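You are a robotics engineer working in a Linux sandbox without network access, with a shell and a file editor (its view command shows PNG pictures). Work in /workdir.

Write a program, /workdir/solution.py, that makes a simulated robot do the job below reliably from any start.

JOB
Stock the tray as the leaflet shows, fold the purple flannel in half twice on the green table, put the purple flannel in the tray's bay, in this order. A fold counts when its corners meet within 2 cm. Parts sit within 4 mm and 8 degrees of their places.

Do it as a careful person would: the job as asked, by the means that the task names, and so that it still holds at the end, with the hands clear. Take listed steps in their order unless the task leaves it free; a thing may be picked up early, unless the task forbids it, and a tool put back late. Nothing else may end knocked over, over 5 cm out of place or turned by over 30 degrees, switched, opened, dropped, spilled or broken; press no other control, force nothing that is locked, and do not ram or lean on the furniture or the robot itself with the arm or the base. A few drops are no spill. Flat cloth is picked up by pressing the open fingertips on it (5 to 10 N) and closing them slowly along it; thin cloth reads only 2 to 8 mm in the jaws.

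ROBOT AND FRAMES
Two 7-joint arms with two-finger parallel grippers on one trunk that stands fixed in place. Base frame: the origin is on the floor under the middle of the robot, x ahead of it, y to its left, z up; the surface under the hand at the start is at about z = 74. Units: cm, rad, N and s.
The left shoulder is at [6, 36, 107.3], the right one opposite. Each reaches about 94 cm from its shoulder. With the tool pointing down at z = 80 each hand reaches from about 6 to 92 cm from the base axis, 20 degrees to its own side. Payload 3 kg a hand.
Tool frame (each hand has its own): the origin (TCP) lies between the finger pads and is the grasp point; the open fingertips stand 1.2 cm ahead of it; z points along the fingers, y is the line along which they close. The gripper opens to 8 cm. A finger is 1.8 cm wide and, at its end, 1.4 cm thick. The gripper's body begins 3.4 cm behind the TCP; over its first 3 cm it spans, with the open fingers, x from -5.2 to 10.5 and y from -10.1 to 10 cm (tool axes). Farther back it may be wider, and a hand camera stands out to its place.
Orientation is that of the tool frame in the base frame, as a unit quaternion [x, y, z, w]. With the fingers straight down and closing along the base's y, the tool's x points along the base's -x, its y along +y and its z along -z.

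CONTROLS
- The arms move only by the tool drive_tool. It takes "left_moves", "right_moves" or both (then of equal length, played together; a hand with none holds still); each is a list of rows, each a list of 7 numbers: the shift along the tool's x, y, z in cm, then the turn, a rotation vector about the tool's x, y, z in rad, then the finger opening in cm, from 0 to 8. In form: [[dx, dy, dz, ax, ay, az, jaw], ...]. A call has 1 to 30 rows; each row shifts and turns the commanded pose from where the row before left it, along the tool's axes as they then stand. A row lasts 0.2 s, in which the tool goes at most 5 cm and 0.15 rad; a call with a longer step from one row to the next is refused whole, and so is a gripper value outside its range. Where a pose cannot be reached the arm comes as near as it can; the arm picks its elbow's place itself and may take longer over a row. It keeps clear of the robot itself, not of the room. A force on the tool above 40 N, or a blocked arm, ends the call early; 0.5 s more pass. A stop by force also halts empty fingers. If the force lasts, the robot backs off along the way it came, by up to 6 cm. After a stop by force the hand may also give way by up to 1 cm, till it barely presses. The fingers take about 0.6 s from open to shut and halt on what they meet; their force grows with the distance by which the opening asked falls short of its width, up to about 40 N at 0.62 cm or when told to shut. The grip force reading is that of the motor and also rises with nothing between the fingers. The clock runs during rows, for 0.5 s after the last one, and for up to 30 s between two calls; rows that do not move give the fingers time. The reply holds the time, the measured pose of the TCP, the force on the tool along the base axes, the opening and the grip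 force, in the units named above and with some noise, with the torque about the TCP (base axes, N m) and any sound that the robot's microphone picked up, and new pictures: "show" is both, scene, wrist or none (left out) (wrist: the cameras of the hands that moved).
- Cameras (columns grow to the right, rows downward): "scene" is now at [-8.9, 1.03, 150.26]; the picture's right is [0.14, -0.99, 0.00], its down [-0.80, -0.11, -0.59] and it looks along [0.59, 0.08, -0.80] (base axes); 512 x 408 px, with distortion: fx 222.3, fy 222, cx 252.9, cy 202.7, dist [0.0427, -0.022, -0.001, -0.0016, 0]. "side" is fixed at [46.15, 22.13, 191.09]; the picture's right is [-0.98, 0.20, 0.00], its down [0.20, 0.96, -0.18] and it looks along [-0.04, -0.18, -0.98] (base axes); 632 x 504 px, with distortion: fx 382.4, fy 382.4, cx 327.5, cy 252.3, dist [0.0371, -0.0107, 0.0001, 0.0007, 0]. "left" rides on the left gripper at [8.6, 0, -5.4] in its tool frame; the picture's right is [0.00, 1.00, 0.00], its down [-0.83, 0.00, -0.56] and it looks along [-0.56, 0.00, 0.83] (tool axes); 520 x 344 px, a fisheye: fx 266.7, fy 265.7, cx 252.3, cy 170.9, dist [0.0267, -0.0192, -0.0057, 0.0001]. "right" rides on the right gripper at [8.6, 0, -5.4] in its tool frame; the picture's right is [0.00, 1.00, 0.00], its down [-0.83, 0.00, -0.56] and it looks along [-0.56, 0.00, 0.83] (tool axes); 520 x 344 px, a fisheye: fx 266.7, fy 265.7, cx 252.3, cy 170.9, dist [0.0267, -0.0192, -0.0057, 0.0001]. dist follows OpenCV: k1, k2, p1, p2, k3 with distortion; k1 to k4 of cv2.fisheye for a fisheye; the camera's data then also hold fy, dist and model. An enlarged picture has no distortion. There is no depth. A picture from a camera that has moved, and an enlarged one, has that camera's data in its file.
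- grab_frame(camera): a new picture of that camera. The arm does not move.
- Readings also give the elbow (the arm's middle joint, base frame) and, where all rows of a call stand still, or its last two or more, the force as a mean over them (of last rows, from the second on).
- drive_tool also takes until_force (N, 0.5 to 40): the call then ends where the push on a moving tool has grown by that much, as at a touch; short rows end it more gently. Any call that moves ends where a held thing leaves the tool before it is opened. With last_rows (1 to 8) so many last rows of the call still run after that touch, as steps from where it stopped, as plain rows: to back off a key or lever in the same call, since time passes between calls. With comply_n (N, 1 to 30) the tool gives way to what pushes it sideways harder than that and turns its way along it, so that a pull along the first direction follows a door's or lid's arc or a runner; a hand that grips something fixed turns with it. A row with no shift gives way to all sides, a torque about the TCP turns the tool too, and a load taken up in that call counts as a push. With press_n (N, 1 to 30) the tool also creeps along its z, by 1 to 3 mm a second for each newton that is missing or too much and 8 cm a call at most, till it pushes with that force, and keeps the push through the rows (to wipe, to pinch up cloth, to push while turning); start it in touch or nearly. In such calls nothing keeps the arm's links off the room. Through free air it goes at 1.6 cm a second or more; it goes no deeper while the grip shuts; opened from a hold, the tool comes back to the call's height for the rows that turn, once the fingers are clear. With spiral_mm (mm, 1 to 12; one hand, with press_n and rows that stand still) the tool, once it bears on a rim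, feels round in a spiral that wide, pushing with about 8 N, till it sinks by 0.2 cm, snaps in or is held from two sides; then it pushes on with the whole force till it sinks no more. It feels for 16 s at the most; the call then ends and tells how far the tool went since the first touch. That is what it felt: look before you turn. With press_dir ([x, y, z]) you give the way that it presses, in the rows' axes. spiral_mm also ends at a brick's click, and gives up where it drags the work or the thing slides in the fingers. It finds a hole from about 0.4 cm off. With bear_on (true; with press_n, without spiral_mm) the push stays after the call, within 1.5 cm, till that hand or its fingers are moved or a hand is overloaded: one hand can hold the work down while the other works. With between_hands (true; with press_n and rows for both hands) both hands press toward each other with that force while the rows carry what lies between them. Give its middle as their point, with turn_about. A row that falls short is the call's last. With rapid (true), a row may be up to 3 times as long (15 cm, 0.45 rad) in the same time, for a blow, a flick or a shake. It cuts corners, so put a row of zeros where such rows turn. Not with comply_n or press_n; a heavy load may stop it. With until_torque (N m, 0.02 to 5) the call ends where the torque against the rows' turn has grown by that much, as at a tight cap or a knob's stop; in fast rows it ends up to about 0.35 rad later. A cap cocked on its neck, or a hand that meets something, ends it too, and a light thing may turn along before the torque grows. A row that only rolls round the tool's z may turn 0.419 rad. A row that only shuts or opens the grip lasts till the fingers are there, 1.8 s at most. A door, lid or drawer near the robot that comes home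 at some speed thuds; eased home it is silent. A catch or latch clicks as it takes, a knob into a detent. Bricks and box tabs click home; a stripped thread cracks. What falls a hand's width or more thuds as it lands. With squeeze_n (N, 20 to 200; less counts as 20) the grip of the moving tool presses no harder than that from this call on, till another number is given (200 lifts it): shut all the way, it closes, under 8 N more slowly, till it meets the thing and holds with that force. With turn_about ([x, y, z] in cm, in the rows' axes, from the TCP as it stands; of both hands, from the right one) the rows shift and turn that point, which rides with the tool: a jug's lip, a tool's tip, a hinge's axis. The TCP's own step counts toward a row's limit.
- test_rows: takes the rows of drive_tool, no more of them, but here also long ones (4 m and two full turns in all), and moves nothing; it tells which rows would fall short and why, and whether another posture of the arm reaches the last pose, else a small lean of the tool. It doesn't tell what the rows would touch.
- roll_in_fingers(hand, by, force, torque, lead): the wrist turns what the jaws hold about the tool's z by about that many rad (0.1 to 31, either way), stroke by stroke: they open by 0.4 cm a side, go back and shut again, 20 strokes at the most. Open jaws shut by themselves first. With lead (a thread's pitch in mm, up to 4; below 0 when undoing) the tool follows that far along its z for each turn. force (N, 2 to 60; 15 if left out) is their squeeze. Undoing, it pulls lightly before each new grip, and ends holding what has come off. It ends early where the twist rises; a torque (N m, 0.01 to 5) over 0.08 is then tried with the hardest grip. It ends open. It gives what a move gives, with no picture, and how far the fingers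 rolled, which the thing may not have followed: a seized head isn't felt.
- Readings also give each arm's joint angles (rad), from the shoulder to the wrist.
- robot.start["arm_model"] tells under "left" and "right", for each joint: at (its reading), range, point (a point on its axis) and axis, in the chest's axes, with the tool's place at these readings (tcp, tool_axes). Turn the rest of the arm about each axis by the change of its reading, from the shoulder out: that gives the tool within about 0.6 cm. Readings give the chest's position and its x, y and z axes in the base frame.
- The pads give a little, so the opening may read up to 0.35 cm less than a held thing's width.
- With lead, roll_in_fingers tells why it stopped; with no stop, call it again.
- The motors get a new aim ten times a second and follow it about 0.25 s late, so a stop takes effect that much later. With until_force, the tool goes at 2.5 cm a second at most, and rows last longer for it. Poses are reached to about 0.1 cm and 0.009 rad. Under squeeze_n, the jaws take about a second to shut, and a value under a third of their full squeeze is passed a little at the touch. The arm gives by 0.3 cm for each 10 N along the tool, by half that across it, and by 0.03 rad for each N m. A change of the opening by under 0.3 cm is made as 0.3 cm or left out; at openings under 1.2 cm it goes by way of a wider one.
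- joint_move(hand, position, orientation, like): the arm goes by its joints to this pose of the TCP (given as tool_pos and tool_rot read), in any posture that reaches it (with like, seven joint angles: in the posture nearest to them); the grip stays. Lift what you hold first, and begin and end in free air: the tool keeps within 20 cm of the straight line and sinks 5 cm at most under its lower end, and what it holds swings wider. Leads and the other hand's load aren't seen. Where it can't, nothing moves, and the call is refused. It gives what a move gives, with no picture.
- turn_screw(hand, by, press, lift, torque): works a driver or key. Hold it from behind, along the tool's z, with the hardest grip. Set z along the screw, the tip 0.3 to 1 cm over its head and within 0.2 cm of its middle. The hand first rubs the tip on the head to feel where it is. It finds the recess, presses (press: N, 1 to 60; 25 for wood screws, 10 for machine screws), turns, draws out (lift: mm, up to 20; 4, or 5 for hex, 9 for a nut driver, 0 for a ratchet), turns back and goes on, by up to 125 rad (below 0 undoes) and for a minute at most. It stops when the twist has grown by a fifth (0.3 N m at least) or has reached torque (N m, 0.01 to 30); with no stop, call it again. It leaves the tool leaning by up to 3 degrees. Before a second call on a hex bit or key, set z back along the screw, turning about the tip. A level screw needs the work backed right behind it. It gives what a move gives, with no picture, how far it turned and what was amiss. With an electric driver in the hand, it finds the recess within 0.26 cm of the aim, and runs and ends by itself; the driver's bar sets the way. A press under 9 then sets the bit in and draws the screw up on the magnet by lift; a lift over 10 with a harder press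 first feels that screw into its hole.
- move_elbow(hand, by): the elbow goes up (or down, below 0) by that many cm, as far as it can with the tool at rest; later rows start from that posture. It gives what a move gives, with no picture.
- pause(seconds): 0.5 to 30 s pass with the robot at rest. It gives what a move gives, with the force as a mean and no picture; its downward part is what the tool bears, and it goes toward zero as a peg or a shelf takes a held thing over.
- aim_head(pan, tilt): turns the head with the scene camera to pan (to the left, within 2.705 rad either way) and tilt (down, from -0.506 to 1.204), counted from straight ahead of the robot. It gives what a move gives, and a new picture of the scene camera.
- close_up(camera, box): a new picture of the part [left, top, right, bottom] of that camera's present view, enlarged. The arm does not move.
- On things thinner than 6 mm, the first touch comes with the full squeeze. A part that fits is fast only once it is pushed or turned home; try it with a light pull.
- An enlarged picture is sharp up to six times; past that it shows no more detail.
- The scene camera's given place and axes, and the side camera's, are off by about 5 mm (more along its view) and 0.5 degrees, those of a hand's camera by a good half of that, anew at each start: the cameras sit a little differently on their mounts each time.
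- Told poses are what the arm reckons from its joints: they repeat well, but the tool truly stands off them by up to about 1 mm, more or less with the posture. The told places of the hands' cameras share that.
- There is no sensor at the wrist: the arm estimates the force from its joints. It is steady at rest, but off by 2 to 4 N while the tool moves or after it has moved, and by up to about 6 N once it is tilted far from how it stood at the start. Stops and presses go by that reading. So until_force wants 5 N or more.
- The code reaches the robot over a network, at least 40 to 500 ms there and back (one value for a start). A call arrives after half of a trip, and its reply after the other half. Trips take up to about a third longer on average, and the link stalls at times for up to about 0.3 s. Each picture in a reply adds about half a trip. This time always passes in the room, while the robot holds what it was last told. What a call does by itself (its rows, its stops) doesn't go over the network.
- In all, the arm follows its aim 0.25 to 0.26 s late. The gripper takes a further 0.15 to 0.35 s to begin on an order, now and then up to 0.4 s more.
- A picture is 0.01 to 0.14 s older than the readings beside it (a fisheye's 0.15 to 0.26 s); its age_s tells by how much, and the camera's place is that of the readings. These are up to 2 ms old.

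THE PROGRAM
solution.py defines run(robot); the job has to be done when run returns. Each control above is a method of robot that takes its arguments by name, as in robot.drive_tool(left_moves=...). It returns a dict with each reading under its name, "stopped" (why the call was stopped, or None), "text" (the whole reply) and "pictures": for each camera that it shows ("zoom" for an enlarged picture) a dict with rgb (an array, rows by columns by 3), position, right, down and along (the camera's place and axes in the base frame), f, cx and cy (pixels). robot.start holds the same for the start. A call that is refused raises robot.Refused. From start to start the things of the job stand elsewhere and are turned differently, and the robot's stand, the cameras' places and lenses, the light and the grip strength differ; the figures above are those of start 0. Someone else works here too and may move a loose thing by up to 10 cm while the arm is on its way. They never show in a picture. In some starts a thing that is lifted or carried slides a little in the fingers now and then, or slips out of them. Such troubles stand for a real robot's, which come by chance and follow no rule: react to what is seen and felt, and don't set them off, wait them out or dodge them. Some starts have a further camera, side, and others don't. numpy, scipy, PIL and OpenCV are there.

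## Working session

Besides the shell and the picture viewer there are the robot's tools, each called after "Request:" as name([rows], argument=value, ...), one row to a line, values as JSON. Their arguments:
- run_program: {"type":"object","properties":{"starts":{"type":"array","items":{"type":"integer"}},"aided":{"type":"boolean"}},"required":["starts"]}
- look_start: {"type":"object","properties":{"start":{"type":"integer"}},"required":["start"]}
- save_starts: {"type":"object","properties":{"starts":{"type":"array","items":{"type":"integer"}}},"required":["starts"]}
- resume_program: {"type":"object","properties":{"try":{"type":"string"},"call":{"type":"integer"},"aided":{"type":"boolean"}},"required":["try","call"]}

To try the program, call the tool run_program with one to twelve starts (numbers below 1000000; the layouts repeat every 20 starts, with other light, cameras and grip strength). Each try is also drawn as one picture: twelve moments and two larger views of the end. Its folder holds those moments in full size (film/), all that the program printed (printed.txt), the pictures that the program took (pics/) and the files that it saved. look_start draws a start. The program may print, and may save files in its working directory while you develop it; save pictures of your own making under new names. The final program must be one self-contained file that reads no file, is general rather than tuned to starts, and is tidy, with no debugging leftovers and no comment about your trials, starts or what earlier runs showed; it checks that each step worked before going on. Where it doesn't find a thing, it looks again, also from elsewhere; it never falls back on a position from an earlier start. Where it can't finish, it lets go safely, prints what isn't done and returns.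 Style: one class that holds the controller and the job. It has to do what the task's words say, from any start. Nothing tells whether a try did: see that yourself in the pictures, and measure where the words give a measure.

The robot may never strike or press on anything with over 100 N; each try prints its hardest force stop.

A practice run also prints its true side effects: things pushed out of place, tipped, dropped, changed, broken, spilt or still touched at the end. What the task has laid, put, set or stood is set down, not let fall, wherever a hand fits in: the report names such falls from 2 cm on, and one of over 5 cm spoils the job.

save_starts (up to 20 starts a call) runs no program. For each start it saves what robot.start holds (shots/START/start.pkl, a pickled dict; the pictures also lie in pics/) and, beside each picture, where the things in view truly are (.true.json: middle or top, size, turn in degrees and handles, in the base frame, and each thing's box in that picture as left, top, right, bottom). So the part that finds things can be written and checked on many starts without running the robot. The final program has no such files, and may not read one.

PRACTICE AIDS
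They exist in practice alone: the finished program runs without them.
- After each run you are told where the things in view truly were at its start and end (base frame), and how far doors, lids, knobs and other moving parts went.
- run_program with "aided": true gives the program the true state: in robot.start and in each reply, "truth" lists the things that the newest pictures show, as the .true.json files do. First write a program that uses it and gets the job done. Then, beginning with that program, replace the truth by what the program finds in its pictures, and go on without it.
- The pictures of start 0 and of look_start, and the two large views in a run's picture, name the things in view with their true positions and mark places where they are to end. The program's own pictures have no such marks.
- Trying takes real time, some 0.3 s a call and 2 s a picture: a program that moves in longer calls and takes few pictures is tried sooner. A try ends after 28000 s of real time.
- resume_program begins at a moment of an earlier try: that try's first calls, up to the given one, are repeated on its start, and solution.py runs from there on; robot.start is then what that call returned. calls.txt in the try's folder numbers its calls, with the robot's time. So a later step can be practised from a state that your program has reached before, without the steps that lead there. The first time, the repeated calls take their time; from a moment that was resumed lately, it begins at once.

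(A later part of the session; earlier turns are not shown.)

```bash
cd /workdir; cat src/d_cloth.py; cat src/e_main.py; cat src/z_debug.py
```

```text
    # ------------------------------------------------------------ handling the flannel

    def see_flannel(self, hand):
        """The flannel's whole outline, seen from above by the hand; the head looks for it when it is lost."""
        for attempt in range(6):
            if self.flannel is None:
                self.survey()
                outline = flannel_outline(self.scene)
                self.flannel = self.tray[:2, 3] + (0, -55) if outline is None else outline.middle
            view = self.look_down(hand, at(self.flannel, TABLE), 44 if self.folds else 53, above=5)
            outline = flannel_outline(view)
            cloth(self, view, 'see')  #DBG
            self.flannel = None if outline is None else outline.middle
            if outline is not None and outline.seen.mean() > 0.97 - 0.06 * attempt:
                self.raise_elbow(hand)
                return outline
        raise LookupError('the flannel was not found')

    def holds_flannel(self, *hands):
        return all(self.gap(hand) > 0.12 for hand in hands)

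    def stand_by(self):
        """Brings the left hand beside the tray, out of the right one's way, its arm stretched and its elbow up."""
        if apart(self.tool('left'), WAITING)[0] > 2:
            self.travel('left', WAITING, 8)
        self.raise_elbow('left')

    def hover_over(self, hand, tip, inward, yaw, layers):
        """Brings the open hand over the place of a pinch; returns its view and the outline in it."""
        there = self.travel(hand, raised(pinch_pose(tip, inward, yaw, layers), 9), PINCHES[layers][1])
        view = self.look(hand)
        cloth(self, view, 'hover', centre=tip); log('    joints', hand, self.reading[hand + '_joint angles'])  #DBG
        return view, flannel_outline(view, TABLE + 0.3 * layers ** 0.5) if there else None

    def aim_at_corner(self, hand, corner, yaw):
        """A pinch of the corner as the hand sees it from close by, or None if it isn't there."""
        view, outline = self.hover_over(hand, corner.tip, corner.inward, yaw, 1)
        if outline is None:
            return None
        for near in sorted(outline_corners(outline), key=lambda near: near.flaw):
            if norm(near.tip - corner.tip) < 3 and near.inward @ corner.inward > 0.8:
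                return SimpleNamespace(tip=near.tip, inward=near.inward, yaw=yaw, view=view)
        offsets = outline.points - corner.tip
        offset = offsets[(offsets @ corner.inward + 99 * (~outline.seen | (norm(offsets, axis=1) > 6))).argmin()]
        if norm(offset) < 3.5 and abs(offset @ corner.inward) < 1.5:
            return SimpleNamespace(tip=corner.tip + offset, inward=corner.inward, yaw=yaw, view=view)
        return None

    def room_to_pinch(self, X, opening):
        """Whether nothing but the flannel lies under the hand or between its fingers."""
        obstacles = self.obstacles()
        obstacles = np.vstack([at(obstacles, TABLE + 1)[obstacles[:, 2] < TABLE + 3], obstacles])
        return all(box_distance(box, obstacles).min() > 0.3 for gap in (opening, 1) for box in hand_boxes(X, gap))

    def pinch(self, aims, layers, skim=0.0):
        """Presses the fingers on the flannel's rim and shuts them slowly, the inner one staying where it is.

        With skim they stay that much higher, so as to take only the uppermost layer.
        """
        opening = PINCHES[layers][1]
        poses = {hand: raised(pinch_pose(aim.tip, aim.inward, aim.yaw, layers), skim + FLOOR * self.over_tray(aim.tip))
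                 for hand, aim in aims.items()}
        if not (all(self.room_to_pinch(X, opening) for X in poses.values())
                and self.drive({hand: [(raised(X, 2), opening)] for hand, X in poses.items()}, step=3, rest=2)):
            return False
        if any(flannel_moved(aim.view, self.look(hand), aim.tip) for hand, aim in aims.items()):
            return False
        self.drive({hand: [(X, opening)] for hand, X in poses.items()}, step=0.7)
        log('    press', *[self.reading[hand + '_ft_force'][2] for hand in aims], *['z%.2f' % (self.tool(hand)[2, 3] - TABLE) for hand in aims])  #DBG
        poses = {hand: self.tool(hand) if self.reading[hand + '_ft_force'][2] > 12 else X for hand, X in poses.items()}
        self.drive({hand: [(pose(at(aims[hand].inward * (opening / 2 - 0.2) * part, 0)) @ X, opening * (1 - part))
                           for part in np.linspace(0, 1, 9)[1:]] for hand, X in poses.items()}, rest=3)
        log('    pinch', layers, *[self.gap(hand) for hand in aims], *[self.reading[hand + '_ft_force'][2] for hand in aims], *['z%.2f' % (self.tool(hand)[2, 3] - TABLE) for hand in aims])  #DBG
        if self.holds_flannel(*aims):
            return True
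        self.release({hand: aim.inward for hand, aim in aims.items()}, opening)
        return False

    def release(self, inwards, opening, still=1.0, rise=0.0):
        """Cracks the jaws, opens them slowly with the inner finger about still so that the rim unrolls, and lifts."""
        crack = max(self.gap(hand) for hand in inwards) + 0.9
        self.drive({hand: [(self.tool(hand), crack)] * 3 for hand in inwards})
        paths = {}
        for hand, inward in inwards.items():
            steps = [(pose(at(-inward * still * (opening - crack) / 2, rise) * part) @ self.tool(hand),
                      crack + (opening - crack) * part) for part in np.minimum(np.arange(1, 9) / 6, 1)]
            paths[hand] = steps + [(raised(steps[-1][0], 9), opening)]
        self.drive(paths, step=3)

    def drag_target(self, tip, inward):
        """A free place far out from a point of the rim, to which the right hand can draw it, and its worth."""
        lane = max(self.front + 21, 55)
        places = grid(lane + span(6, 3), np.arange(self.right + 8, self.tray_side() - 9)).reshape(-1, 2)
        worth = np.minimum(norm(places - tip, axis=1), 48) * (1.2 - unit(places - tip) @ inward)
        worth -= 100 * (norm(places - SHOULDERS['right'][:2], axis=1) > 76) + 0.8 * abs(places[:, 0] - lane)
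        return places[worth.argmax()], worth.max()

    def tray_side(self):
        """The y of the tray's right side."""
        return apply(self.tray, TRAY_SKIN)[:, 1].min()

    def over_tray(self, xy):
        return bool((abs(apply(inv(self.tray), at(xy, 0))[:2]) < (11, 18)).all())

    def drag_path(self, corner, target):
        """The way of a dragged corner, which starts outward, and the turn of the flannel that trails behind it."""
        bend = np.clip(corner.tip - 9 * corner.inward, (self.front + 9, self.right + 6), (np.inf, self.tray_side() - 9))
        start, tail = corner.tip + 3 * corner.inward, corner.tip + 22 * corner.inward
        path = [(1 - t) ** 2 * start + 2 * t * (1 - t) * bend + t ** 2 * target for t in np.linspace(0, 1, 13)]
        for point in path:
            tail = point + 19 * unit(tail - point)
        return path, wrap(heading(tail - target) - heading(corner.inward))

    def drag(self, corner, target, lift=False, skim=0.0):
        """Draws a corner along the table, which rolls out what is folded under. A lift lets layers fall apart."""
        path, shoulder = self.drag_path(corner, target)[0], SHOULDERS['right'][:2]
        turn = wrap(heading(path[-2] - target) - heading(corner.inward))
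        swing = turn - heading(target - shoulder) + heading(corner.tip - shoulder)
        yaw = heading(corner.tip - shoulder) + MID_ROLL['right'] - np.clip(swing, -90, 90) / 2
        aim = self.aim_at_corner('right', corner, yaw)
        self.dragged = corner
        if aim is None or not self.pinch({'right': aim}, 1, skim):
            return
        start, turn = self.tool('right'), turn - swing + np.clip(swing, -90, 90)
        poses = [within_reach('right', at(point, TABLE + (3 if i < 12 else 2.4)),
                              yaw_and_lean(start)[0] + turn * min(i / 8, 1))
                 for i, point in enumerate([start[:2, 3]] + path[1:])]
        if lift or corner.tip[1] > self.tray_side():
            poses[:9] = map(raised, poses[:1] * 2 + poses[2:9], (8, 36, 33, 28, 23, 18, 13, 8, 4))
        log('  drag', corner.tip, 'flaw %.1f' % corner.flaw, 'to', target, 'turn %.0f' % turn, 'LIFT' * bool(lift), 'SKIM %.1f' % skim if skim else '')  #DBG
        self.move('right', poses, step=2.5)
        inward = self.tool('right')[:2, 1] * np.sign(start[:2, 1] @ aim.inward)
        self.dragged = SimpleNamespace(tip=self.tool('right')[:2, 3] - 3.5 * inward, inward=inward)
        self.flannel = self.tool('right')[:2, 3] + 15 * unit(path[-2] - target)
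        self.release({'right': inward}, 4.5)

    def can_drag(self, corner):
        X = pinch_pose(corner.tip, corner.inward, 45, 1)
        return self.strain('right', X, 4.5, self.obstacles(), 0.5) < np.inf and self.room_to_pinch(X, 4.5)

    def edge_pinches(self, edge, obstacles):
        """For each hand its end of the edge and its yaw there, or None if the two hands don't get at the ends."""
        ends = dict(zip(('right', 'left'), sorted(edge, key=lambda corner: corner.tip[1])))
        across = heading(ends['right'].tip - ends['left'].tip)
        yaws = {'left': across, 'right': across + 180}
        poses = {hand: pinch_pose(end.tip, end.inward, yaws[hand], 1) for hand, end in ends.items()}
        if side_by_side(poses) and all(end.tip[0] > self.front + 1.5 and self.strain(
                hand, poses[hand], 4.5, obstacles, 0.6) < np.inf for hand, end in ends.items()):
            return {hand: (ends[hand], yaws[hand]) for hand in ends}
        return None

    def take_edge(self, pinches, skim):
        """Pinches both ends of an edge; tells whether both hands hold."""
        aims = {}
        for hand, (corner, yaw) in pinches.items():
            aims[hand] = self.aim_at_corner(hand, corner, yaw)
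            if aims[hand] is None:
                return False
        return self.pinch(aims, 1, skim)

    def bringing_drag(self, outline, edges):
        """The corner and the target of the drag after which both hands most surely get at one of the edges."""
        obstacles, best = self.obstacles(), (0.0, None)
        targets = grid(np.arange(max(self.front + 9, 37), max(self.front + 26, 63), 2.5),
                       self.tray_side() - np.arange(8, 18, 3)).reshape(-1, 2)
        for rank, edge in enumerate(edges):
            for corner, target in itertools.product(filter(self.can_drag, edge), targets):
                turn, merit = self.drag_path(corner, target)[1], -0.5 * (corner is edge[1]) - 0.2 * rank
                for error in (-12, 0, 12):
                    X = standing(target, turn + error, 0) @ standing(-corner.tip - 2.6 * corner.inward, 0, 0)
                    moved = [SimpleNamespace(tip=X[:2, :2] @ end.tip + X[:2, 3], inward=X[:2, :2] @ end.inward)
                             for end in edge]
                    x, y, _ = apply(X, at(outline.points, 0)).T
                    merit += (x.min() > self.front - 6 and y.max() < self.tray_side() - 2
                              and self.edge_pinches(moved, obstacles) is not None)
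                merit -= (abs(turn) / 200 + 3 * (unit(target - corner.tip) @ corner.inward > 0.45)
                          + max(20 - norm(target - corner.tip), 0) / 10)
                best = max(best, (merit, (corner, target)), key=lambda option: option[0])
        log('  bring merit %.1f' % best[0])  #DBG
        return best[1]

    def spread_step(self, outline):
        """Folds the flannel if it lies flat, lays it out by an edge if it lies mostly open, and else drags it."""
        corners = outline_corners(outline)
        edges = flannel_edges(outline, corners) if outline.area > 0.45 * SIDE ** 2 else []
        flat = len(edges) == 4 and outline.area > 0.935 * SIDE ** 2
        self.idle = self.idle + 1 if outline.area < self.area + 45 else 0
        smooth, self.laid, self.area = flat or self.laid and outline.area > 0.7 * SIDE ** 2, False, outline.area
        for edge in sorted(edges, key=lambda edge: smooth and edge[0].inward[0] + edge[1].inward[0] < 0):
            pinches = self.edge_pinches(edge, self.obstacles())
            if pinches and (self.idle % 4 < 3 or self.brought):
                self.brought = False
                doubled = outline.area < 0.58 * SIDE ** 2 and len(edges) > 1
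                return self.take_edge(pinches, 0.85 * doubled) and self.lay_out(smooth)

        def promise(corner):
            again = norm(corner.tip - self.dragged.tip) < 4
            same_way = abs(corner.inward @ self.dragged.inward) * (self.idle > 0 and not flat)
            sides = sum(end is corner for edge in edges for end in edge)
            return (self.drag_target(corner.tip, corner.inward)[1] / 25 - corner.flaw - 3 * again - 4 * same_way
                    + 2.2 * sides + self.random.random() * (1 + self.idle / 2))

        self.stand_by()
        bringing = None if self.brought or self.idle % 4 == 3 else self.bringing_drag(outline, edges)
        self.brought = bringing is not None
        if self.brought:
            return self.drag(*bringing)
        lift = self.idle % 4 > (1 if outline.area < 0.55 * SIDE ** 2 else 2) and outline.area < 0.7 * SIDE ** 2
        skim = self.random.choice((0.85, 0.85 if outline.area > 0.33 * SIDE ** 2 else 1.8))
        skim *= lift and (self.idle % 4 == 2 or outline.area < 0.58 * SIDE ** 2)
        ranked = sorted(corners + outline_flanks(outline), key=promise, reverse=True)
        for corner in filter(self.can_drag, list(self.random.permutation(corners)) * bool(skim) + ranked):
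            return self.drag(corner, self.drag_target(corner.tip, corner.inward)[0], lift, skim)

    def carry_edge(self, stages, **options):
        """Moves both hands through stages (middle, yaw of the fold, span, turn of the jaws toward the diagonals)."""
        paths = {hand: [(within_reach(hand, middle + at(side * width / 2 * bearing(yaw + 90), 0),
                                      yaw - side * (90 + turn)), 0.0) for middle, yaw, width, turn in stages]
                 for hand, side in (('left', 1), ('right', -1))}
        return self.drive(paths, **options) and self.holds_flannel('left', 'right')

    def lay_out(self, fold):
        """Lifts the flannel by the two held corners, lays it flat away from the robot and, if asked, folds it back."""
        near, y = max(self.front + 5, 37), self.tray_side() - 5 - SIDE / 2
        left, right = self.tool('left')[:3, 3], self.tool('right')[:3, 3]
        middle, yaw, width = (left + right) / 2, heading(left - right) - 90, norm(left - right)
        turn = wrap(yaw - 90 - yaw_and_lean(self.tool('left'))[0])
        fold = bool(fold and turn > 0)
        top = at(np.maximum((middle[:2] + self.flannel) / 2, (near + 3, -np.inf)), TABLE + 32)
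        hang = np.array([near - 6.5, y, TABLE + 32])
        rising = [(middle + 6 * UP, yaw, width, turn)]
        rising += [(middle + 6 * UP + (top - middle - 6 * UP) * t, yaw * (1 - t / 2), SPAN, turn * (1 - t))
                   for t in (0.25, 0.5, 0.75, 1)]
< truncated lines 235-238 >
....7), (-0.5, 27), (3.5, 24.5), (13.5, 15),
                               (19, 10), (22, 7.3), (24.5, 5), (27.5, 3.5))
                  if x < 15 or self.strain('left', within_reach('left', (near + x, y + SPAN / 2, TABLE + z), -90),
                                           0, obstacles, 1) < np.inf]
        arc = [(np.array([near + x, y, TABLE + z]), 0, SPAN, turn) for x, z, turn in
               ((24.5, 7, 0), (20, 9, 10), (15, 8.5, 30), (10, 7, 45)) if near + x < laying[-1][0][0]]
        self.flannel = np.array([near + 12, y])
        if not (self.carry_edge(rising, step=2.5, rest=8) and self.carry_edge(laying + arc * fold, step=1.8, rest=2)):
            return self.abandon('left', 'right')
        tips = fold and self.lying_corners({'left': (near, y + SIDE / 2), 'right': (near, y - SIDE / 2)})
        if not tips:
            log('  LAY FLAT', fold)  #DBG
            self.laid = self.carry_edge(arc[::-1] * fold + [laying[-1][:3] + (-45,)], step=1.8, rest=2) and not fold
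            return self.release({'left': bearing(-135), 'right': bearing(135)}, 4.5)
        self.finish_fold(tips)

    def finish_fold(self, tips):
        """Lays the two held corners on the two that lie at tips."""
        for back, height in ((2, 2.2), (0, 0)):
            across = unit(tips['left'] - tips['right'])
            along = across[::-1] * (1, -1)
            end = at((tips['left'] + tips['right']) / 2 + (2.2 + back) * along + 0.55 * across, TABLE + 2.8 + height)
            if not self.carry_edge([(end, heading(along), SPAN + 0.7, 45)], step=1.5, rest=2):
                return self.abandon('left', 'right')
            for hand, side in (('left', 1), ('right', -1)) if back else ():
                view = self.look(hand)
                tip = fit_corner(flannel_outline(view), tips[hand], (along, -side * across), (5, 5))
                log('    servo', hand, None if tip is None else tip - tips[hand]); cloth(self, view, 'servo', centre=tips[hand], marks=[] if tip is None else [tip])  #DBG
                tips[hand] = tips[hand] if tip is None else tip
        log('    end', end, tips)  #DBG
        self.release({'left': unit(along - across), 'right': unit(along + across)}, 5)
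        self.folds, self.fold_yaw, self.flannel = 1, heading(along), end[:2] + 4.5 * along

    def lying_corners(self, expected):
        """The two corners that lie on the table, if each hand sees its own flat and they are a side apart."""
        tips = {}
        for hand, place in expected.items():
            view = self.look(hand)
            cloth(self, view, 'lying', centre=np.array(place))  #DBG
            outline = flannel_outline(view)
            corners = [corner for corner in (outline_corners(outline) if outline else [])
                       if corner.flaw < 2.8 and norm(corner.tip - place) < 7 and corner.inward[0] > 0.3]
            if not corners:
                return None
            tips[hand] = min(corners, key=lambda corner: corner.flaw).tip
        return tips if abs(norm(tips['left'] - tips['right']) - SIDE) < 1.6 else None

    def abandon(self, *hands):
        """Lays what the hands still hold on the table, drawing it out as it sinks, and lets go."""
        log('  ABANDON', [self.gap(hand) for hand in hands])  #DBG
        holding = [hand for hand in hands if self.holds_flannel(hand)]
        for hand in set(hands) - set(holding):
            self.park(hand)
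        if holding:
            middle = np.mean([self.tool(hand)[:3, 3] for hand in holding], axis=0)
            end = np.array([self.front + 22, self.tray_side() - (22 if len(holding) > 1 else 8), TABLE + 3])
            if holding == ['right']:
                end[1] = self.right + 20
            self.drive({hand: [(within_reach(hand, self.tool(hand)[:3, 3] + end - middle,
                                             yaw_and_lean(self.tool(hand))[0]), 0.0)] for hand in holding}, step=2)
            self.release({hand: np.zeros(2) for hand in holding}, 4.5)
        self.folds, self.flannel = 0, None

    def second_fold(self, box):
        """Takes the right end of the folded flannel by its middle and lays it on the left end."""
        along, across = box.axes
        first, last = (box.middle - box.size[0] / 2 * along + side * box.size[1] / 2 * across for side in (-1, 1))
        yaw = heading(along)
        view, outline = self.hover_over('right', first + SIDE / 4 * along, across, yaw, 2)
        first = fit_corner(outline, first, (along, across), (12, 6))
        if first is None:
            return
        aim = SimpleNamespace(tip=first + SIDE / 4 * along, inward=across, yaw=yaw, view=view)
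        if not self.pinch({'right': aim}, 2):
            return
        start = self.tool('right')[:2, 3]
        end = last + (SIDE / 4 - 0.15) * along - 3.6 * across
        poses = [hand_pose(at(start + (end - start) * (1 - np.cos(np.pi * t)) / 2,
                              TABLE + 2.3 + 1.5 * t + 7 * np.sin(np.pi * t)), yaw, (7 - 26 * t) * across)
                 for t in np.linspace(0, 1, 13)[1:]]
        if self.move('right', poses[:-1], step=2, rest=2):
            view = self.look('right')
            found = fit_corner(flannel_outline(view, TABLE + 0.4), last, (along, -across), (8, 5))
            log('    servo', None if found is None else found - last); cloth(self, view, 'servo2', centre=last, marks=[] if found is None else [found])  #DBG
            shift = np.zeros(2) if found is None else found - last
            if self.move('right', [pose(at(shift, 0)) @ poses[-1]], step=1.5, rest=2):
                self.folds, self.flannel = 2, box.middle + SIDE / 4 * across
                log('    end', self.tool('right')[:3, 3], 'first', first, 'last', last + shift)  #DBG
        self.release({'right': -across}, 6, rise=1.0)

    def wipe_to(self, box, place):
        """Presses the right hand's open fingertips on the packet and slides and turns it along the table."""
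        self.stand_by()
        turn = wrap(heading(place[:, 0]) - heading(box.axes[0]))
        yaw = heading(box.middle - SHOULDERS['right'][:2]) + MID_ROLL['right'] - turn / 2
        X = hand_pose(at(box.middle, TABLE + 3.2), yaw)
        if self.travel('right', raised(X, 5), 6):
            base = self.reading['right_ft_force'][2]  #DBG
            self.move('right', [X], step=1.5, until_force=8)
            self.move('right', [self.tool('right')], rest=6, press_n=6)
            z = min(self.tool('right')[2, 3], TABLE + 3)
            log('  WIPE z%.2f' % (self.tool('right')[2, 3] - TABLE), base, self.reading['right_ft_force'], 'turn %.0f' % turn, place[:2, 3])  #DBG
            self.move('right', [hand_pose(at(box.middle + (place[:2, 3] - box.middle) * t, z), yaw + turn * t)
                                for t in np.linspace(0, 1, 7)], step=1, rest=2)
            log('    wiped', self.reading['right_ft_force'])  #DBG
            self.fold_yaw, self.flannel = heading(place[:, 0]), place[:2, 3]
        self.move('right', [raised(self.tool('right'), 9)])

    def put_in_bay(self, box):
        """Takes the packet by the middle of its last crease, draws it over the wall and lays it in the bay."""
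        along, across = box.axes
        tip = box.middle - box.size[1] / 2 * across
        self.park('right')
        self.sight_tray(self.look_down('left', self.tray[:3, 3], 32))
        view, outline = self.hover_over('left', tip, across, 0, 4)
        offset = outline and side_offset(outline, tip - 6 * along, along, across, 12, 2.2)
        log('    crease', offset)  #DBG
        if offset is None or not self.pinch(
                {'left': SimpleNamespace(tip=tip + offset * across, inward=across, view=view, yaw=0)}, 4):
            return
        start = self.tool('left')
        x, y, _ = apply(inv(self.tray), start[:3, 3])
        rise = np.clip(-10.3 - y, -5, 2)
        poses = [within_reach('left', apply(self.tray, place), heading(self.tray[:, 0]), -lean * self.tray[:2, 1])
                 for *place, lean in ((x, y + rise / 2, 7, 6), (0, y + rise, 12, 0), (0, -10.3, 12, 0),
                                      (0, -7.7, 8, 0), (0, -5.6, 5, 0))]
        if self.move('left', [raised(start, 1)] + poses, step=1.3, rest=2):
            self.fold_yaw, self.flannel = heading(-self.tray[:, 0]), apply(self.tray, at(BAY, 0))[:2]
            return self.release({'left': -self.tray[:2, 1]}, 6.5, still=0.3, rise=1.2)
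        self.abandon('left')
        self.folds = 2

    def beyond_bay(self, outline):
        """How far the outline stands out over the bay's walls."""
        return abs(apply(inv(self.tray), at(outline.points, 0))[:, :2] - BAY).max() - 10.2

    def store_step(self, box):
        """Brings the packet beside the bay, with its last crease toward it, and from there into it."""
        beside = self.tray @ standing((0, -32), 180, 0)
        far, angle = apart(standing(box.middle, heading(box.axes[0])), beside)
        if far < 2.5 and angle < 8 or self.over_tray(box.middle + 6 * self.tray[:2, 1]):
            self.carries += 1
            self.put_in_bay(box)
        else:
            self.wipe_to(box, beside)

    def fold_and_store(self):
        """Looks at the flannel and takes the next step that its state calls for, until it lies folded in the bay."""
        self.survey()
        self.front, self.right = np.maximum(find_table(self.scene), (0, self.tray_side() - LANE))
        log('table', self.front, self.right, self.tray[:2, 3] - (26, 101))  #DBG
        self.spoil = SPOIL[int(self.scene.rgb.sum()) % len(SPOIL)]  #DBG
        self.calibrate_hand('right', (-3, -9, DECK), ((55, 22, 0), (20, 24, 0), (90, 32, 0), (60, 36, -12)))
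        for _ in range(ROUNDS):
            hand = 'left' if self.folds == 2 and apart(self.tool('right'), PARKED['right'])[0] < 2 else 'right'
            if hand == 'right':
                self.stand_by()
            outline = self.see_flannel(hand)
            box, beyond = flannel_box(outline, self.fold_yaw), self.beyond_bay(outline)
            log('state', self.folds, 't', self.reading['t'], 'area %.0f' % outline.area, box.size, 'fill %.2f' % box.fill, 'beyond %.1f' % beyond, apply(inv(self.tray), at(box.middle, 0))[:2], '%.0f' % heading(box.axes[0]))  #DBG
            slack = 1.35 if self.over_tray(box.middle) else 1
            if self.folds and (abs(box.size - (SIDE / 2 + 0.7, SIDE / self.folds + 0.7)).max() > 2 * slack
                               or 1 - box.fill > 0.12 * slack):
                self.folds, self.idle, self.carries = 0, 1, 0
            if self.folds and self.folds == self.spoil: log('SPOIL', self.folds); self.folds, self.idle, self.spoil = 0, 1, 0  #DBG
            if self.folds == 0:
                self.spread_step(outline)
            elif self.folds == 1:
                self.second_fold(box)
            elif beyond > min(0.4 + 0.5 * self.carries, 2.5):
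                self.store_step(box)
            else:
                return True
        return False

    # ------------------------------------------------------------ the whole job

    def clear_hands(self):
        """Lowers whatever a hand still holds until it bears, lets go of it, and parks both arms."""
        for hand in SHOULDERS:
            if self.jaw[hand] == 0 and self.gap(hand) > 0.12:
                X = self.tool(hand)
                self.move(hand, [raised(X, TABLE + 2 - X[2, 3])], step=1, until_force=6)
                self.grip(hand, min(self.gap(hand) + 2, 8))
                self.move(hand, [raised(self.tool(hand), 10)], step=2.5)
        self.park()

    def do(self):
        stored = False
        try:
            self.set_up()
            self.stock_tray()
            self.check_tray()
            self.stock_tray()
            self.park(); self.look('scene'); final(self)  #DBG
            stored = self.fold_and_store()
            self.park('right')
            self.check_tray()
        except (LookupError, self.robot.Refused) as trouble:
            import traceback; log(traceback.format_exc()[-900:])  #DBG
            print('Stopped:', trouble)
        self.clear_hands()
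        cloth(self, self.look('scene'), 'end'); final(self); log('END', stored, len(self.stocked), 't', self.reading['t'])  #DBG
        missing = [f'the {name} bottle' if name in BOTTLES else f'the {name}' for name in SHAPES
                   if name not in self.stocked] + ['the folded flannel'] * (not stored)
        print('Not in its place: ' + ', '.join(missing) if missing else 'The tray is stocked and holds the folded flannel.')


def run(robot):
    WelcomeTrayJob(robot).do()


import pickle, os
np.set_printoptions(precision=2, suppress=True, linewidth=200)
LOG = open('log.txt', 'w'); TRUTH = {}; COUNT = [0]
NM = {'yellow': 'little yellow bottle', 'black': 'little black bottle', 'pink': 'little pink bottle', 'green': 'little green bottle', 'tumbler': 'blue tumbler', 'dish': 'soap dish', 'soap': 'guest soap', 'tray': 'welcome tray', 'cloth': 'purple flannel'}
def log(*a): print(*a, file=LOG, flush=True)
def note(job, reply):
    for t in reply.get('truth', []): TRUTH[t['name']] = t
def err(name, X):
    t = TRUTH.get(NM[name])
    if t is None or X is None: return '' if X is None else 'at %s' % X[:3, 3]
    m = apply(X, (0, 0, 1.4) if name == 'tray' else SHAPES[name].middle)
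    a = heading(X[:, 0]) - t['yaw'] + (90 if name in BOTTLES else -90)
    return 'E%s y%.0f t%.0f/%d' % (m - t['centre'], 0 if name == 'tumbler' else wrap(a, 0, 360 if name in BOTTLES else 180), tilt_of(X), t['tilt'])
def dev(A, B):
    D = A @ inv(B); return '%s%s' % (D[:3, 3], np.degrees(Rotation.from_matrix(D[:3, :3]).as_rotvec()).round(0))
def dump(job, view, name, X, **more):
    COUNT[0] += 1; pic = dict(view.picture); pic['rgb'] = cv2.imencode('.png', view.rgb)[1]
    log('      #%d' % COUNT[0]) if False else None
    pickle.dump(dict(picture=pic, mount=view.mount.copy(), boxes=view.boxes, name=name, X=X, parts=dict(job.parts), tray=job.tray, tool={h: job.tool(h) for h in SHOULDERS}, truth=dict(TRUTH), line=LOG.tell(), **more), open('d%03d.pkl' % COUNT[0], 'wb'))
def final(job):
    tr = TRUTH.get('welcome tray')
    if tr is None: return
    X = standing(tr['centre'], tr['yaw'] + 90)
    for n in SHAPES:
        t = TRUTH[NM[n]]; g = X @ inv(job.tray) @ job.goal(n)
        log('FINAL', n, apply(inv(g), t['centre']) - SHAPES[n].middle, 'yaw', t['yaw'] - tr['yaw'], 'tilt', t['tilt'])
_run = run
def run(robot):
    import traceback
    try: _run(robot)
    except Exception:
        log(traceback.format_exc()[-900:]); print('EXC')
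SPOIL = (0,)
def cloth(job, view, tag, **more):
    t = TRUTH.get('purple flannel'); s = ''
    if t:
        C = np.array(t['own_corners']); s = 'open %s own %s' % (t.get('lies_open'), C.tolist())
        if tag == 'see' and job.folds:
            D = norm(C[:, None, :2] - C[None, :, :2], axis=-1)
            s += ' GAP %.2f' % (D.max() if job.folds == 2 else np.sort(D, axis=1)[:, 1].max())
    log('  ' + tag, s); dump(job, view, 'cloth', None, **more)
```

```bash
cd /workdir; sed -n 272,482p src/c_job.py
```

```text
    def sight(self, name, view):
        """Finds the part in a hand's view, where it was or else nearby, and notes its pose."""
        shape, before = SHAPES[name], self.parts.get(name)
        near = view.eye if before is None else apply(before, shape.middle)
        merit, X = (0, None) if before is None else fit_part(view, name, before, self.part_boxes(name))
        seated = merit > 0.65 and apart(X, self.goal(name))[0] < 0.6
        if before is not None and (merit < 0.85 or UPRIGHT < tilt_of(X) < 80) and not seated:
            merit, X = max((merit, X), self.match(view, name, near[:2]), key=lambda match: match[0])
        if merit < 0.72 and not seated:
            for xy in colour_spots(view, name, near, (24, 24)):
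                merit, X = max((merit, X), self.match(view, name, xy), key=lambda match: match[0])
        if merit < 0.55:
            log('  not seen', name, '%.2f' % merit); dump(self, view, name, X)  #DBG
            return False
        if before is None or norm(apply(X, shape.middle) - near) > 1:
            self.votes.pop(name, None)
        if tilt_of(X) < UPRIGHT and name in BOTTLES:
            X = self.turn_by_label(name, view, standing(X[:2, 3], 0, X[2, 3]))
        elif tilt_of(X) < UPRIGHT and before is not None:
            turn = heading(before[:, 0]) - heading(X[:, 0])
            X = X @ pose(turn=(0, 0, turn if shape.round else 180 * round(turn / 180)))
        self.parts[name] = X
        log('  sight', name, '%.2f' % merit, err(name, X)); dump(self, view, name, X)  #DBG
        return True

    def turn_by_label(self, name, view, X):
        boxes = self.part_boxes(name)
        self.votes[name] = self.votes.get(name, 0) + label_votes(view, X, boxes)
        turn, doubt = label_turn(self.votes[name])
        X = X @ pose(turn=(0, 0, turn))
        if doubt < 12:
            X = fit_flat([view], part_lines(BOTTLE, True), X, (4, 3, 2), (0.2, 0.2, 1.5), boxes)[0]
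        return X

    def sight_neighbours(self, name, view):
        """Finds anew the loose parts that stand close to the given one, or that have been moved there."""
        place = self.parts[name][:3, 3]
        for other in sorted(set(self.parts) - self.stocked - {name}):
            X, shape = self.parts[other], SHAPES[other]
            spots = [(0.78, xy) for xy in colour_spots(view, other, place, (13, 13))[:1]
                     if 3.5 < norm(xy - apply(X, shape.middle)[:2]) < 14]
            if (tilt_of(X) < UPRIGHT and norm(X[:3, 3] - place) < 12
                    and in_sight(view, apply(X, shape.skin), self.part_boxes(other)).mean() > 0.6):
                spots.append((0.72, X[:2, 3]))
            for least, xy in spots:
                merit, found = self.match(view, other, xy)
                if merit > least and tilt_of(found) < UPRIGHT:
                    if apart(X, found)[0] > 1: log('  MOVED', other, '%.2f' % merit, err(other, found))  #DBG
                    self.parts[other] = found

    def sight_tray(self, view, boxes=()):
        """Fits the tray anew in a hand's view; the parts in it go along."""
        boxes = self.part_boxes() + list(boxes)
        X, support = fit_flat([view], tray_lines, self.tray, (7, 4, 3, 2), (0.3, 0.3, 1), boxes)
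        for turns, shifts in ((span(4, 1), level_shifts(2, 0.15)), (span(20, 2), level_shifts(11, 0.4))):
            if support < 0.8:
                poses = [self.tray @ pose(turn=(0, 0, turn)) for turn in turns]
                start = search(view, tray_lines, poses, shifts, 'wood', (0, 0, DECK), boxes)[1]
                found = fit_flat([view], tray_lines, start, (7, 4, 3, 2), boxes=boxes)
                X, support = found if found[1] > support + 0.1 else (X, support)
        log('  tray %.2f' % support, err('tray', X)); dump(self, view, 'tray', X)  #DBG
        if support > 0.63:
            self.move_tray(X)
        return support > 0.63

    def move_tray(self, X):
        for name in self.stocked & set(self.parts):
            self.parts[name] = X @ inv(self.tray) @ self.parts[name]
        self.tray = X

    def calibrate(self, camera, views, free_tray):
        """Fits how the camera truly sits on its mount, from views of the tray."""
        mount, tray = self.mounts[camera], self.tray
        before = mount.copy()

        def place(x):
            mount[:] = before + x[:6]
            return tray @ pose(at(x[6:], 0), (0, 0, x[8])) if free_tray else tray

        spread = ([0.5] * 6 if camera == 'scene' else [0.3] * 6) + [1, 1, 2] * free_tray
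        x, support = fit_edges(views, tray_lines, place, spread, (9, 6, 4, 3, 2, 2), self.part_boxes())
        self.tray = place(x if support > 0.55 else 0 * x)
        for view in views:
            view.eye = camera_frame(view)[0]
        log('calibrate', camera, mount, '%.2f' % support, err('tray', self.tray))  #DBG
        return support > 0.55

    def calibrate_hand(self, hand, target, stations):
        """Views the tray from the stations (yaw, distance, pitch) that the hand can get to."""
        views = []
        for station in stations:
            X = self.viewpoint(apply(self.tray, target), *station)
            if self.strain(hand, X, 8, self.obstacles(), 2) < np.inf and self.travel(hand, X, 8):
                views.append(self.look(hand))
                if hand == 'left' and len(views) == 1:
                    self.tray = search(views[0], tray_lines, [self.tray @ pose(turn=(0, 0, turn))
                                                              for turn in span(6, 1)], level_shifts(5, 0.25))[1]
        return len(views) > 1 and self.calibrate(hand, views, hand == 'left')

    def calibrate_head(self):
        """Brings the head's camera into line with where the left hand has seen the tray."""
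        view = self.look_closer('scene', self.look('scene'), apply(self.tray, TRAY_SKIN * 1.3))
        seen = search(view, tray_lines, [self.tray], level_shifts(4, 0.15))[1]
        right, down = project(view, seen[:3, 3]) - project(view, self.tray[:3, 3])
        self.mounts['scene'][3:5] += np.degrees((-down, right)) / view.picture['f']
        self.calibrate('scene', [view], False)

    # ------------------------------------------------------------ stocking the tray

    def strain(self, hand, X, opening, obstacles, least=0.2):
        """A cost for bringing the hand to X along its fingers: infinite if it doesn't fit or can't reach."""
        reach = min(reach_margin(hand, X), reach_margin(hand, X @ HOVER))
        boxes = hand_boxes(X, opening)
        if reach < 0 or corners_of(boxes)[:, 2].min() < TABLE + 0.1:
            return np.inf
        near = obstacles[norm(obstacles - X[:3, 3], axis=1) < 28]
        near = np.vstack([near + back * X[:3, 2] for back in (0, 2.5, 5, 7.5)] + [[(0, 0, 0)]])
        room = np.array([box_distance(box, near).min() for box in boxes])
        if room.min() < least:
            return np.inf
        return 1 / room[:6].min() + 0.3 / room[6:].min() + 1 / (reach + 1)

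    def goal(self, name):
        """Where the leaflet wants the part; the bottles' labels face the tray's front."""
        if name in BOTTLES:
            return self.tray @ standing(HOLES[self.order.index(name)], 180, FLOOR)
        if name == 'tumbler':
            return self.tray @ standing(TUMBLER_HOLE, 0, FLOOR)
        return self.tray @ standing(RECESS, 0, FLOOR + 0.5 * (name == 'soap'))

    def release_pose(self, name, turn):
        """The part's pose when the jaws open. The hand leans away from the bottles to get the soap low enough."""
        if name == 'soap':
            return self.goal(name) @ pose((0.12, 0.1, 0.42), (SOAP_LEAN, 0, 0)) @ pose(turn=(0, 0, turn))
        return self.goal(name) @ pose(turn=(0, 0, turn))

    def picks(self, name, *without):
        """The grasps that the left hand can make of the part as it rests now, as (cost, grasp), cheapest first."""
        X, obstacles, picks = self.parts[name], self.obstacles(name, *without), []
        skin, others = apply(X, SHAPES[name].skin[::5]), self.part_boxes(name)[:len(self.parts) - 1]
        for grasp in GRASPS[name]:
            if (tilt_of(X @ grasp.pose) > 140 and (grasp.width > 1 or tilt_of(X) < UPRIGHT)
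                    and (abs((X @ grasp.pose)[2, 1]) < 0.09 or not SHAPES[name].round or tilt_of(X) < 45)):
                Y = hand_at(X, grasp)
                cost = self.strain('left', Y, grasp.opening, obstacles) + abs(grasp.pitch) / 60
                cost += 10 * abs((X @ grasp.pose)[2, 1]) + abs(wrist_roll('left', Y) + 20) / 400
                cost += 2 * (grasp.opening < grasp.width + 1) + 5 * hidden(apply(Y, EYE), skin, others).mean()
                picks.append((cost + min(apart(self.tool('left'), Y)[1], 30) / 150, grasp))
        return sorted((pick for pick in picks if pick[0] < np.inf), key=lambda pick: pick[0])

    def plan(self, name, aside):
        """A grasp that takes the part to its place or else to a spare spot, where it can be gripped anew.

        aside is None, or the place that the part only has to be taken away from.
        """
        picks, options = self.picks(name), []
        finals = [pick for pick in picks if pick[1].final and aside is None and tilt_of(self.parts[name]) < UPRIGHT]
        turns = range(0, 360, 30) if name == 'tumbler' else (0,) if name in BOTTLES else (0, 180)
        obstacles = self.obstacles(name)
        for (cost, grasp), turn in itertools.product(finals[:4 if name == 'tumbler' else None], turns):
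            end = self.release_pose(name, turn) @ grasp.pose
            yaw = abs(yaw_and_lean(inv(self.tray) @ end)[0])
            # A label that is seen from a little to the side shows one of its edges sharply.
            off = abs(yaw - 35) + 50 * (yaw < 20) if name in BOTTLES else yaw if name == 'tumbler' else 0
            if off < 90:
                cost += self.strain('left', end, grasp.width + 1, obstacles, 0.1) + off / 50
                options.append(SimpleNamespace(cost=cost, grasp=grasp, turn=turn, spot=None))
        if all(option.cost == np.inf for option in options):
            for cost, grasp in picks[:8]:
                cost_there, spot = self.spare_pose(name, grasp, aside)
                options.append(SimpleNamespace(cost=cost + cost_there, grasp=grasp, turn=None, spot=spot))
        return min((option for option in options if option.cost < np.inf), key=lambda option: option.cost, default=None)

    def spare_pose(self, name, grasp, aside=None):
        """The cost and the pose for standing the part on a free spot or, failing that, for laying it there."""
        shape, obstacles, options = SHAPES[name], self.obstacles(name), [(np.inf, None)]
        attitudes = [(0, np.eye(4))]
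        if shape.round:
            attitudes.append((20, resting_poses(shape, (0, 0), 0, True)[0]))
        elif name == 'soap':
            attitudes += [(2, pose((0, 0, 0.9), (lean, 0, 0))) for lean in (-35, 35)]
        spots = [(0, apply(self.tray, at(BAY, FLOOR)))] + [(1, spot) for spot in self.spare_spots]
        spots = [(off_bay, spot) for off_bay, spot in spots if norm(obstacles[:, :2] - spot[:2], axis=1).min() > 7
                 and (aside is None or norm(spot - aside) > 17)]
        for (off_bay, spot), (price, attitude), yaw in itertools.product(spots[:6], attitudes, range(0, 360, 30)):
            X, way = standing(spot, yaw, spot[2]) @ attitude, heading(spot - SHOULDERS['left'])
            if tilt_of(X) > 80:
                cost = 5 * (not off_bay) + abs(wrap(heading(-X[:2, 2]) - way)) / 45
            else:
                cost = off_bay + abs(wrap(yaw_and_lean(X @ grasp.pose)[0] - way)) / 90
            if price + cost < options[-1][0] and tilt_of(X @ grasp.pose) > 95:
                cost += price + self.strain('left', X @ grasp.pose, grasp.width + 1.5, obstacles, 0.5)
                options += [(cost, X)] * int(cost < options[-1][0])
        return options[-1]

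    def search_for(self, name):
        """Looks for a missing part with the head, then with the left hand from above the table."""
        self.survey_parts()
        for x, y in itertools.product((-16, 4), (28, 6, -16, -38)):
            if name not in self.parts:
                self.sight(name, self.look_down('left', self.tray[:3, 3] + (x, y, 0), 34))
        return name in self.parts

    def approach(self, name, aside):
        """Hovers over the part and looks until its pose holds still; returns the plan for it."""
        turns = [-50, 0]
        for attempt in range(8):
            if name not in self.parts and not self.search_for(name):
                return None
            if name in BOTTLES and name not in self.votes and tilt_of(self.parts[name]) < UPRIGHT:
```

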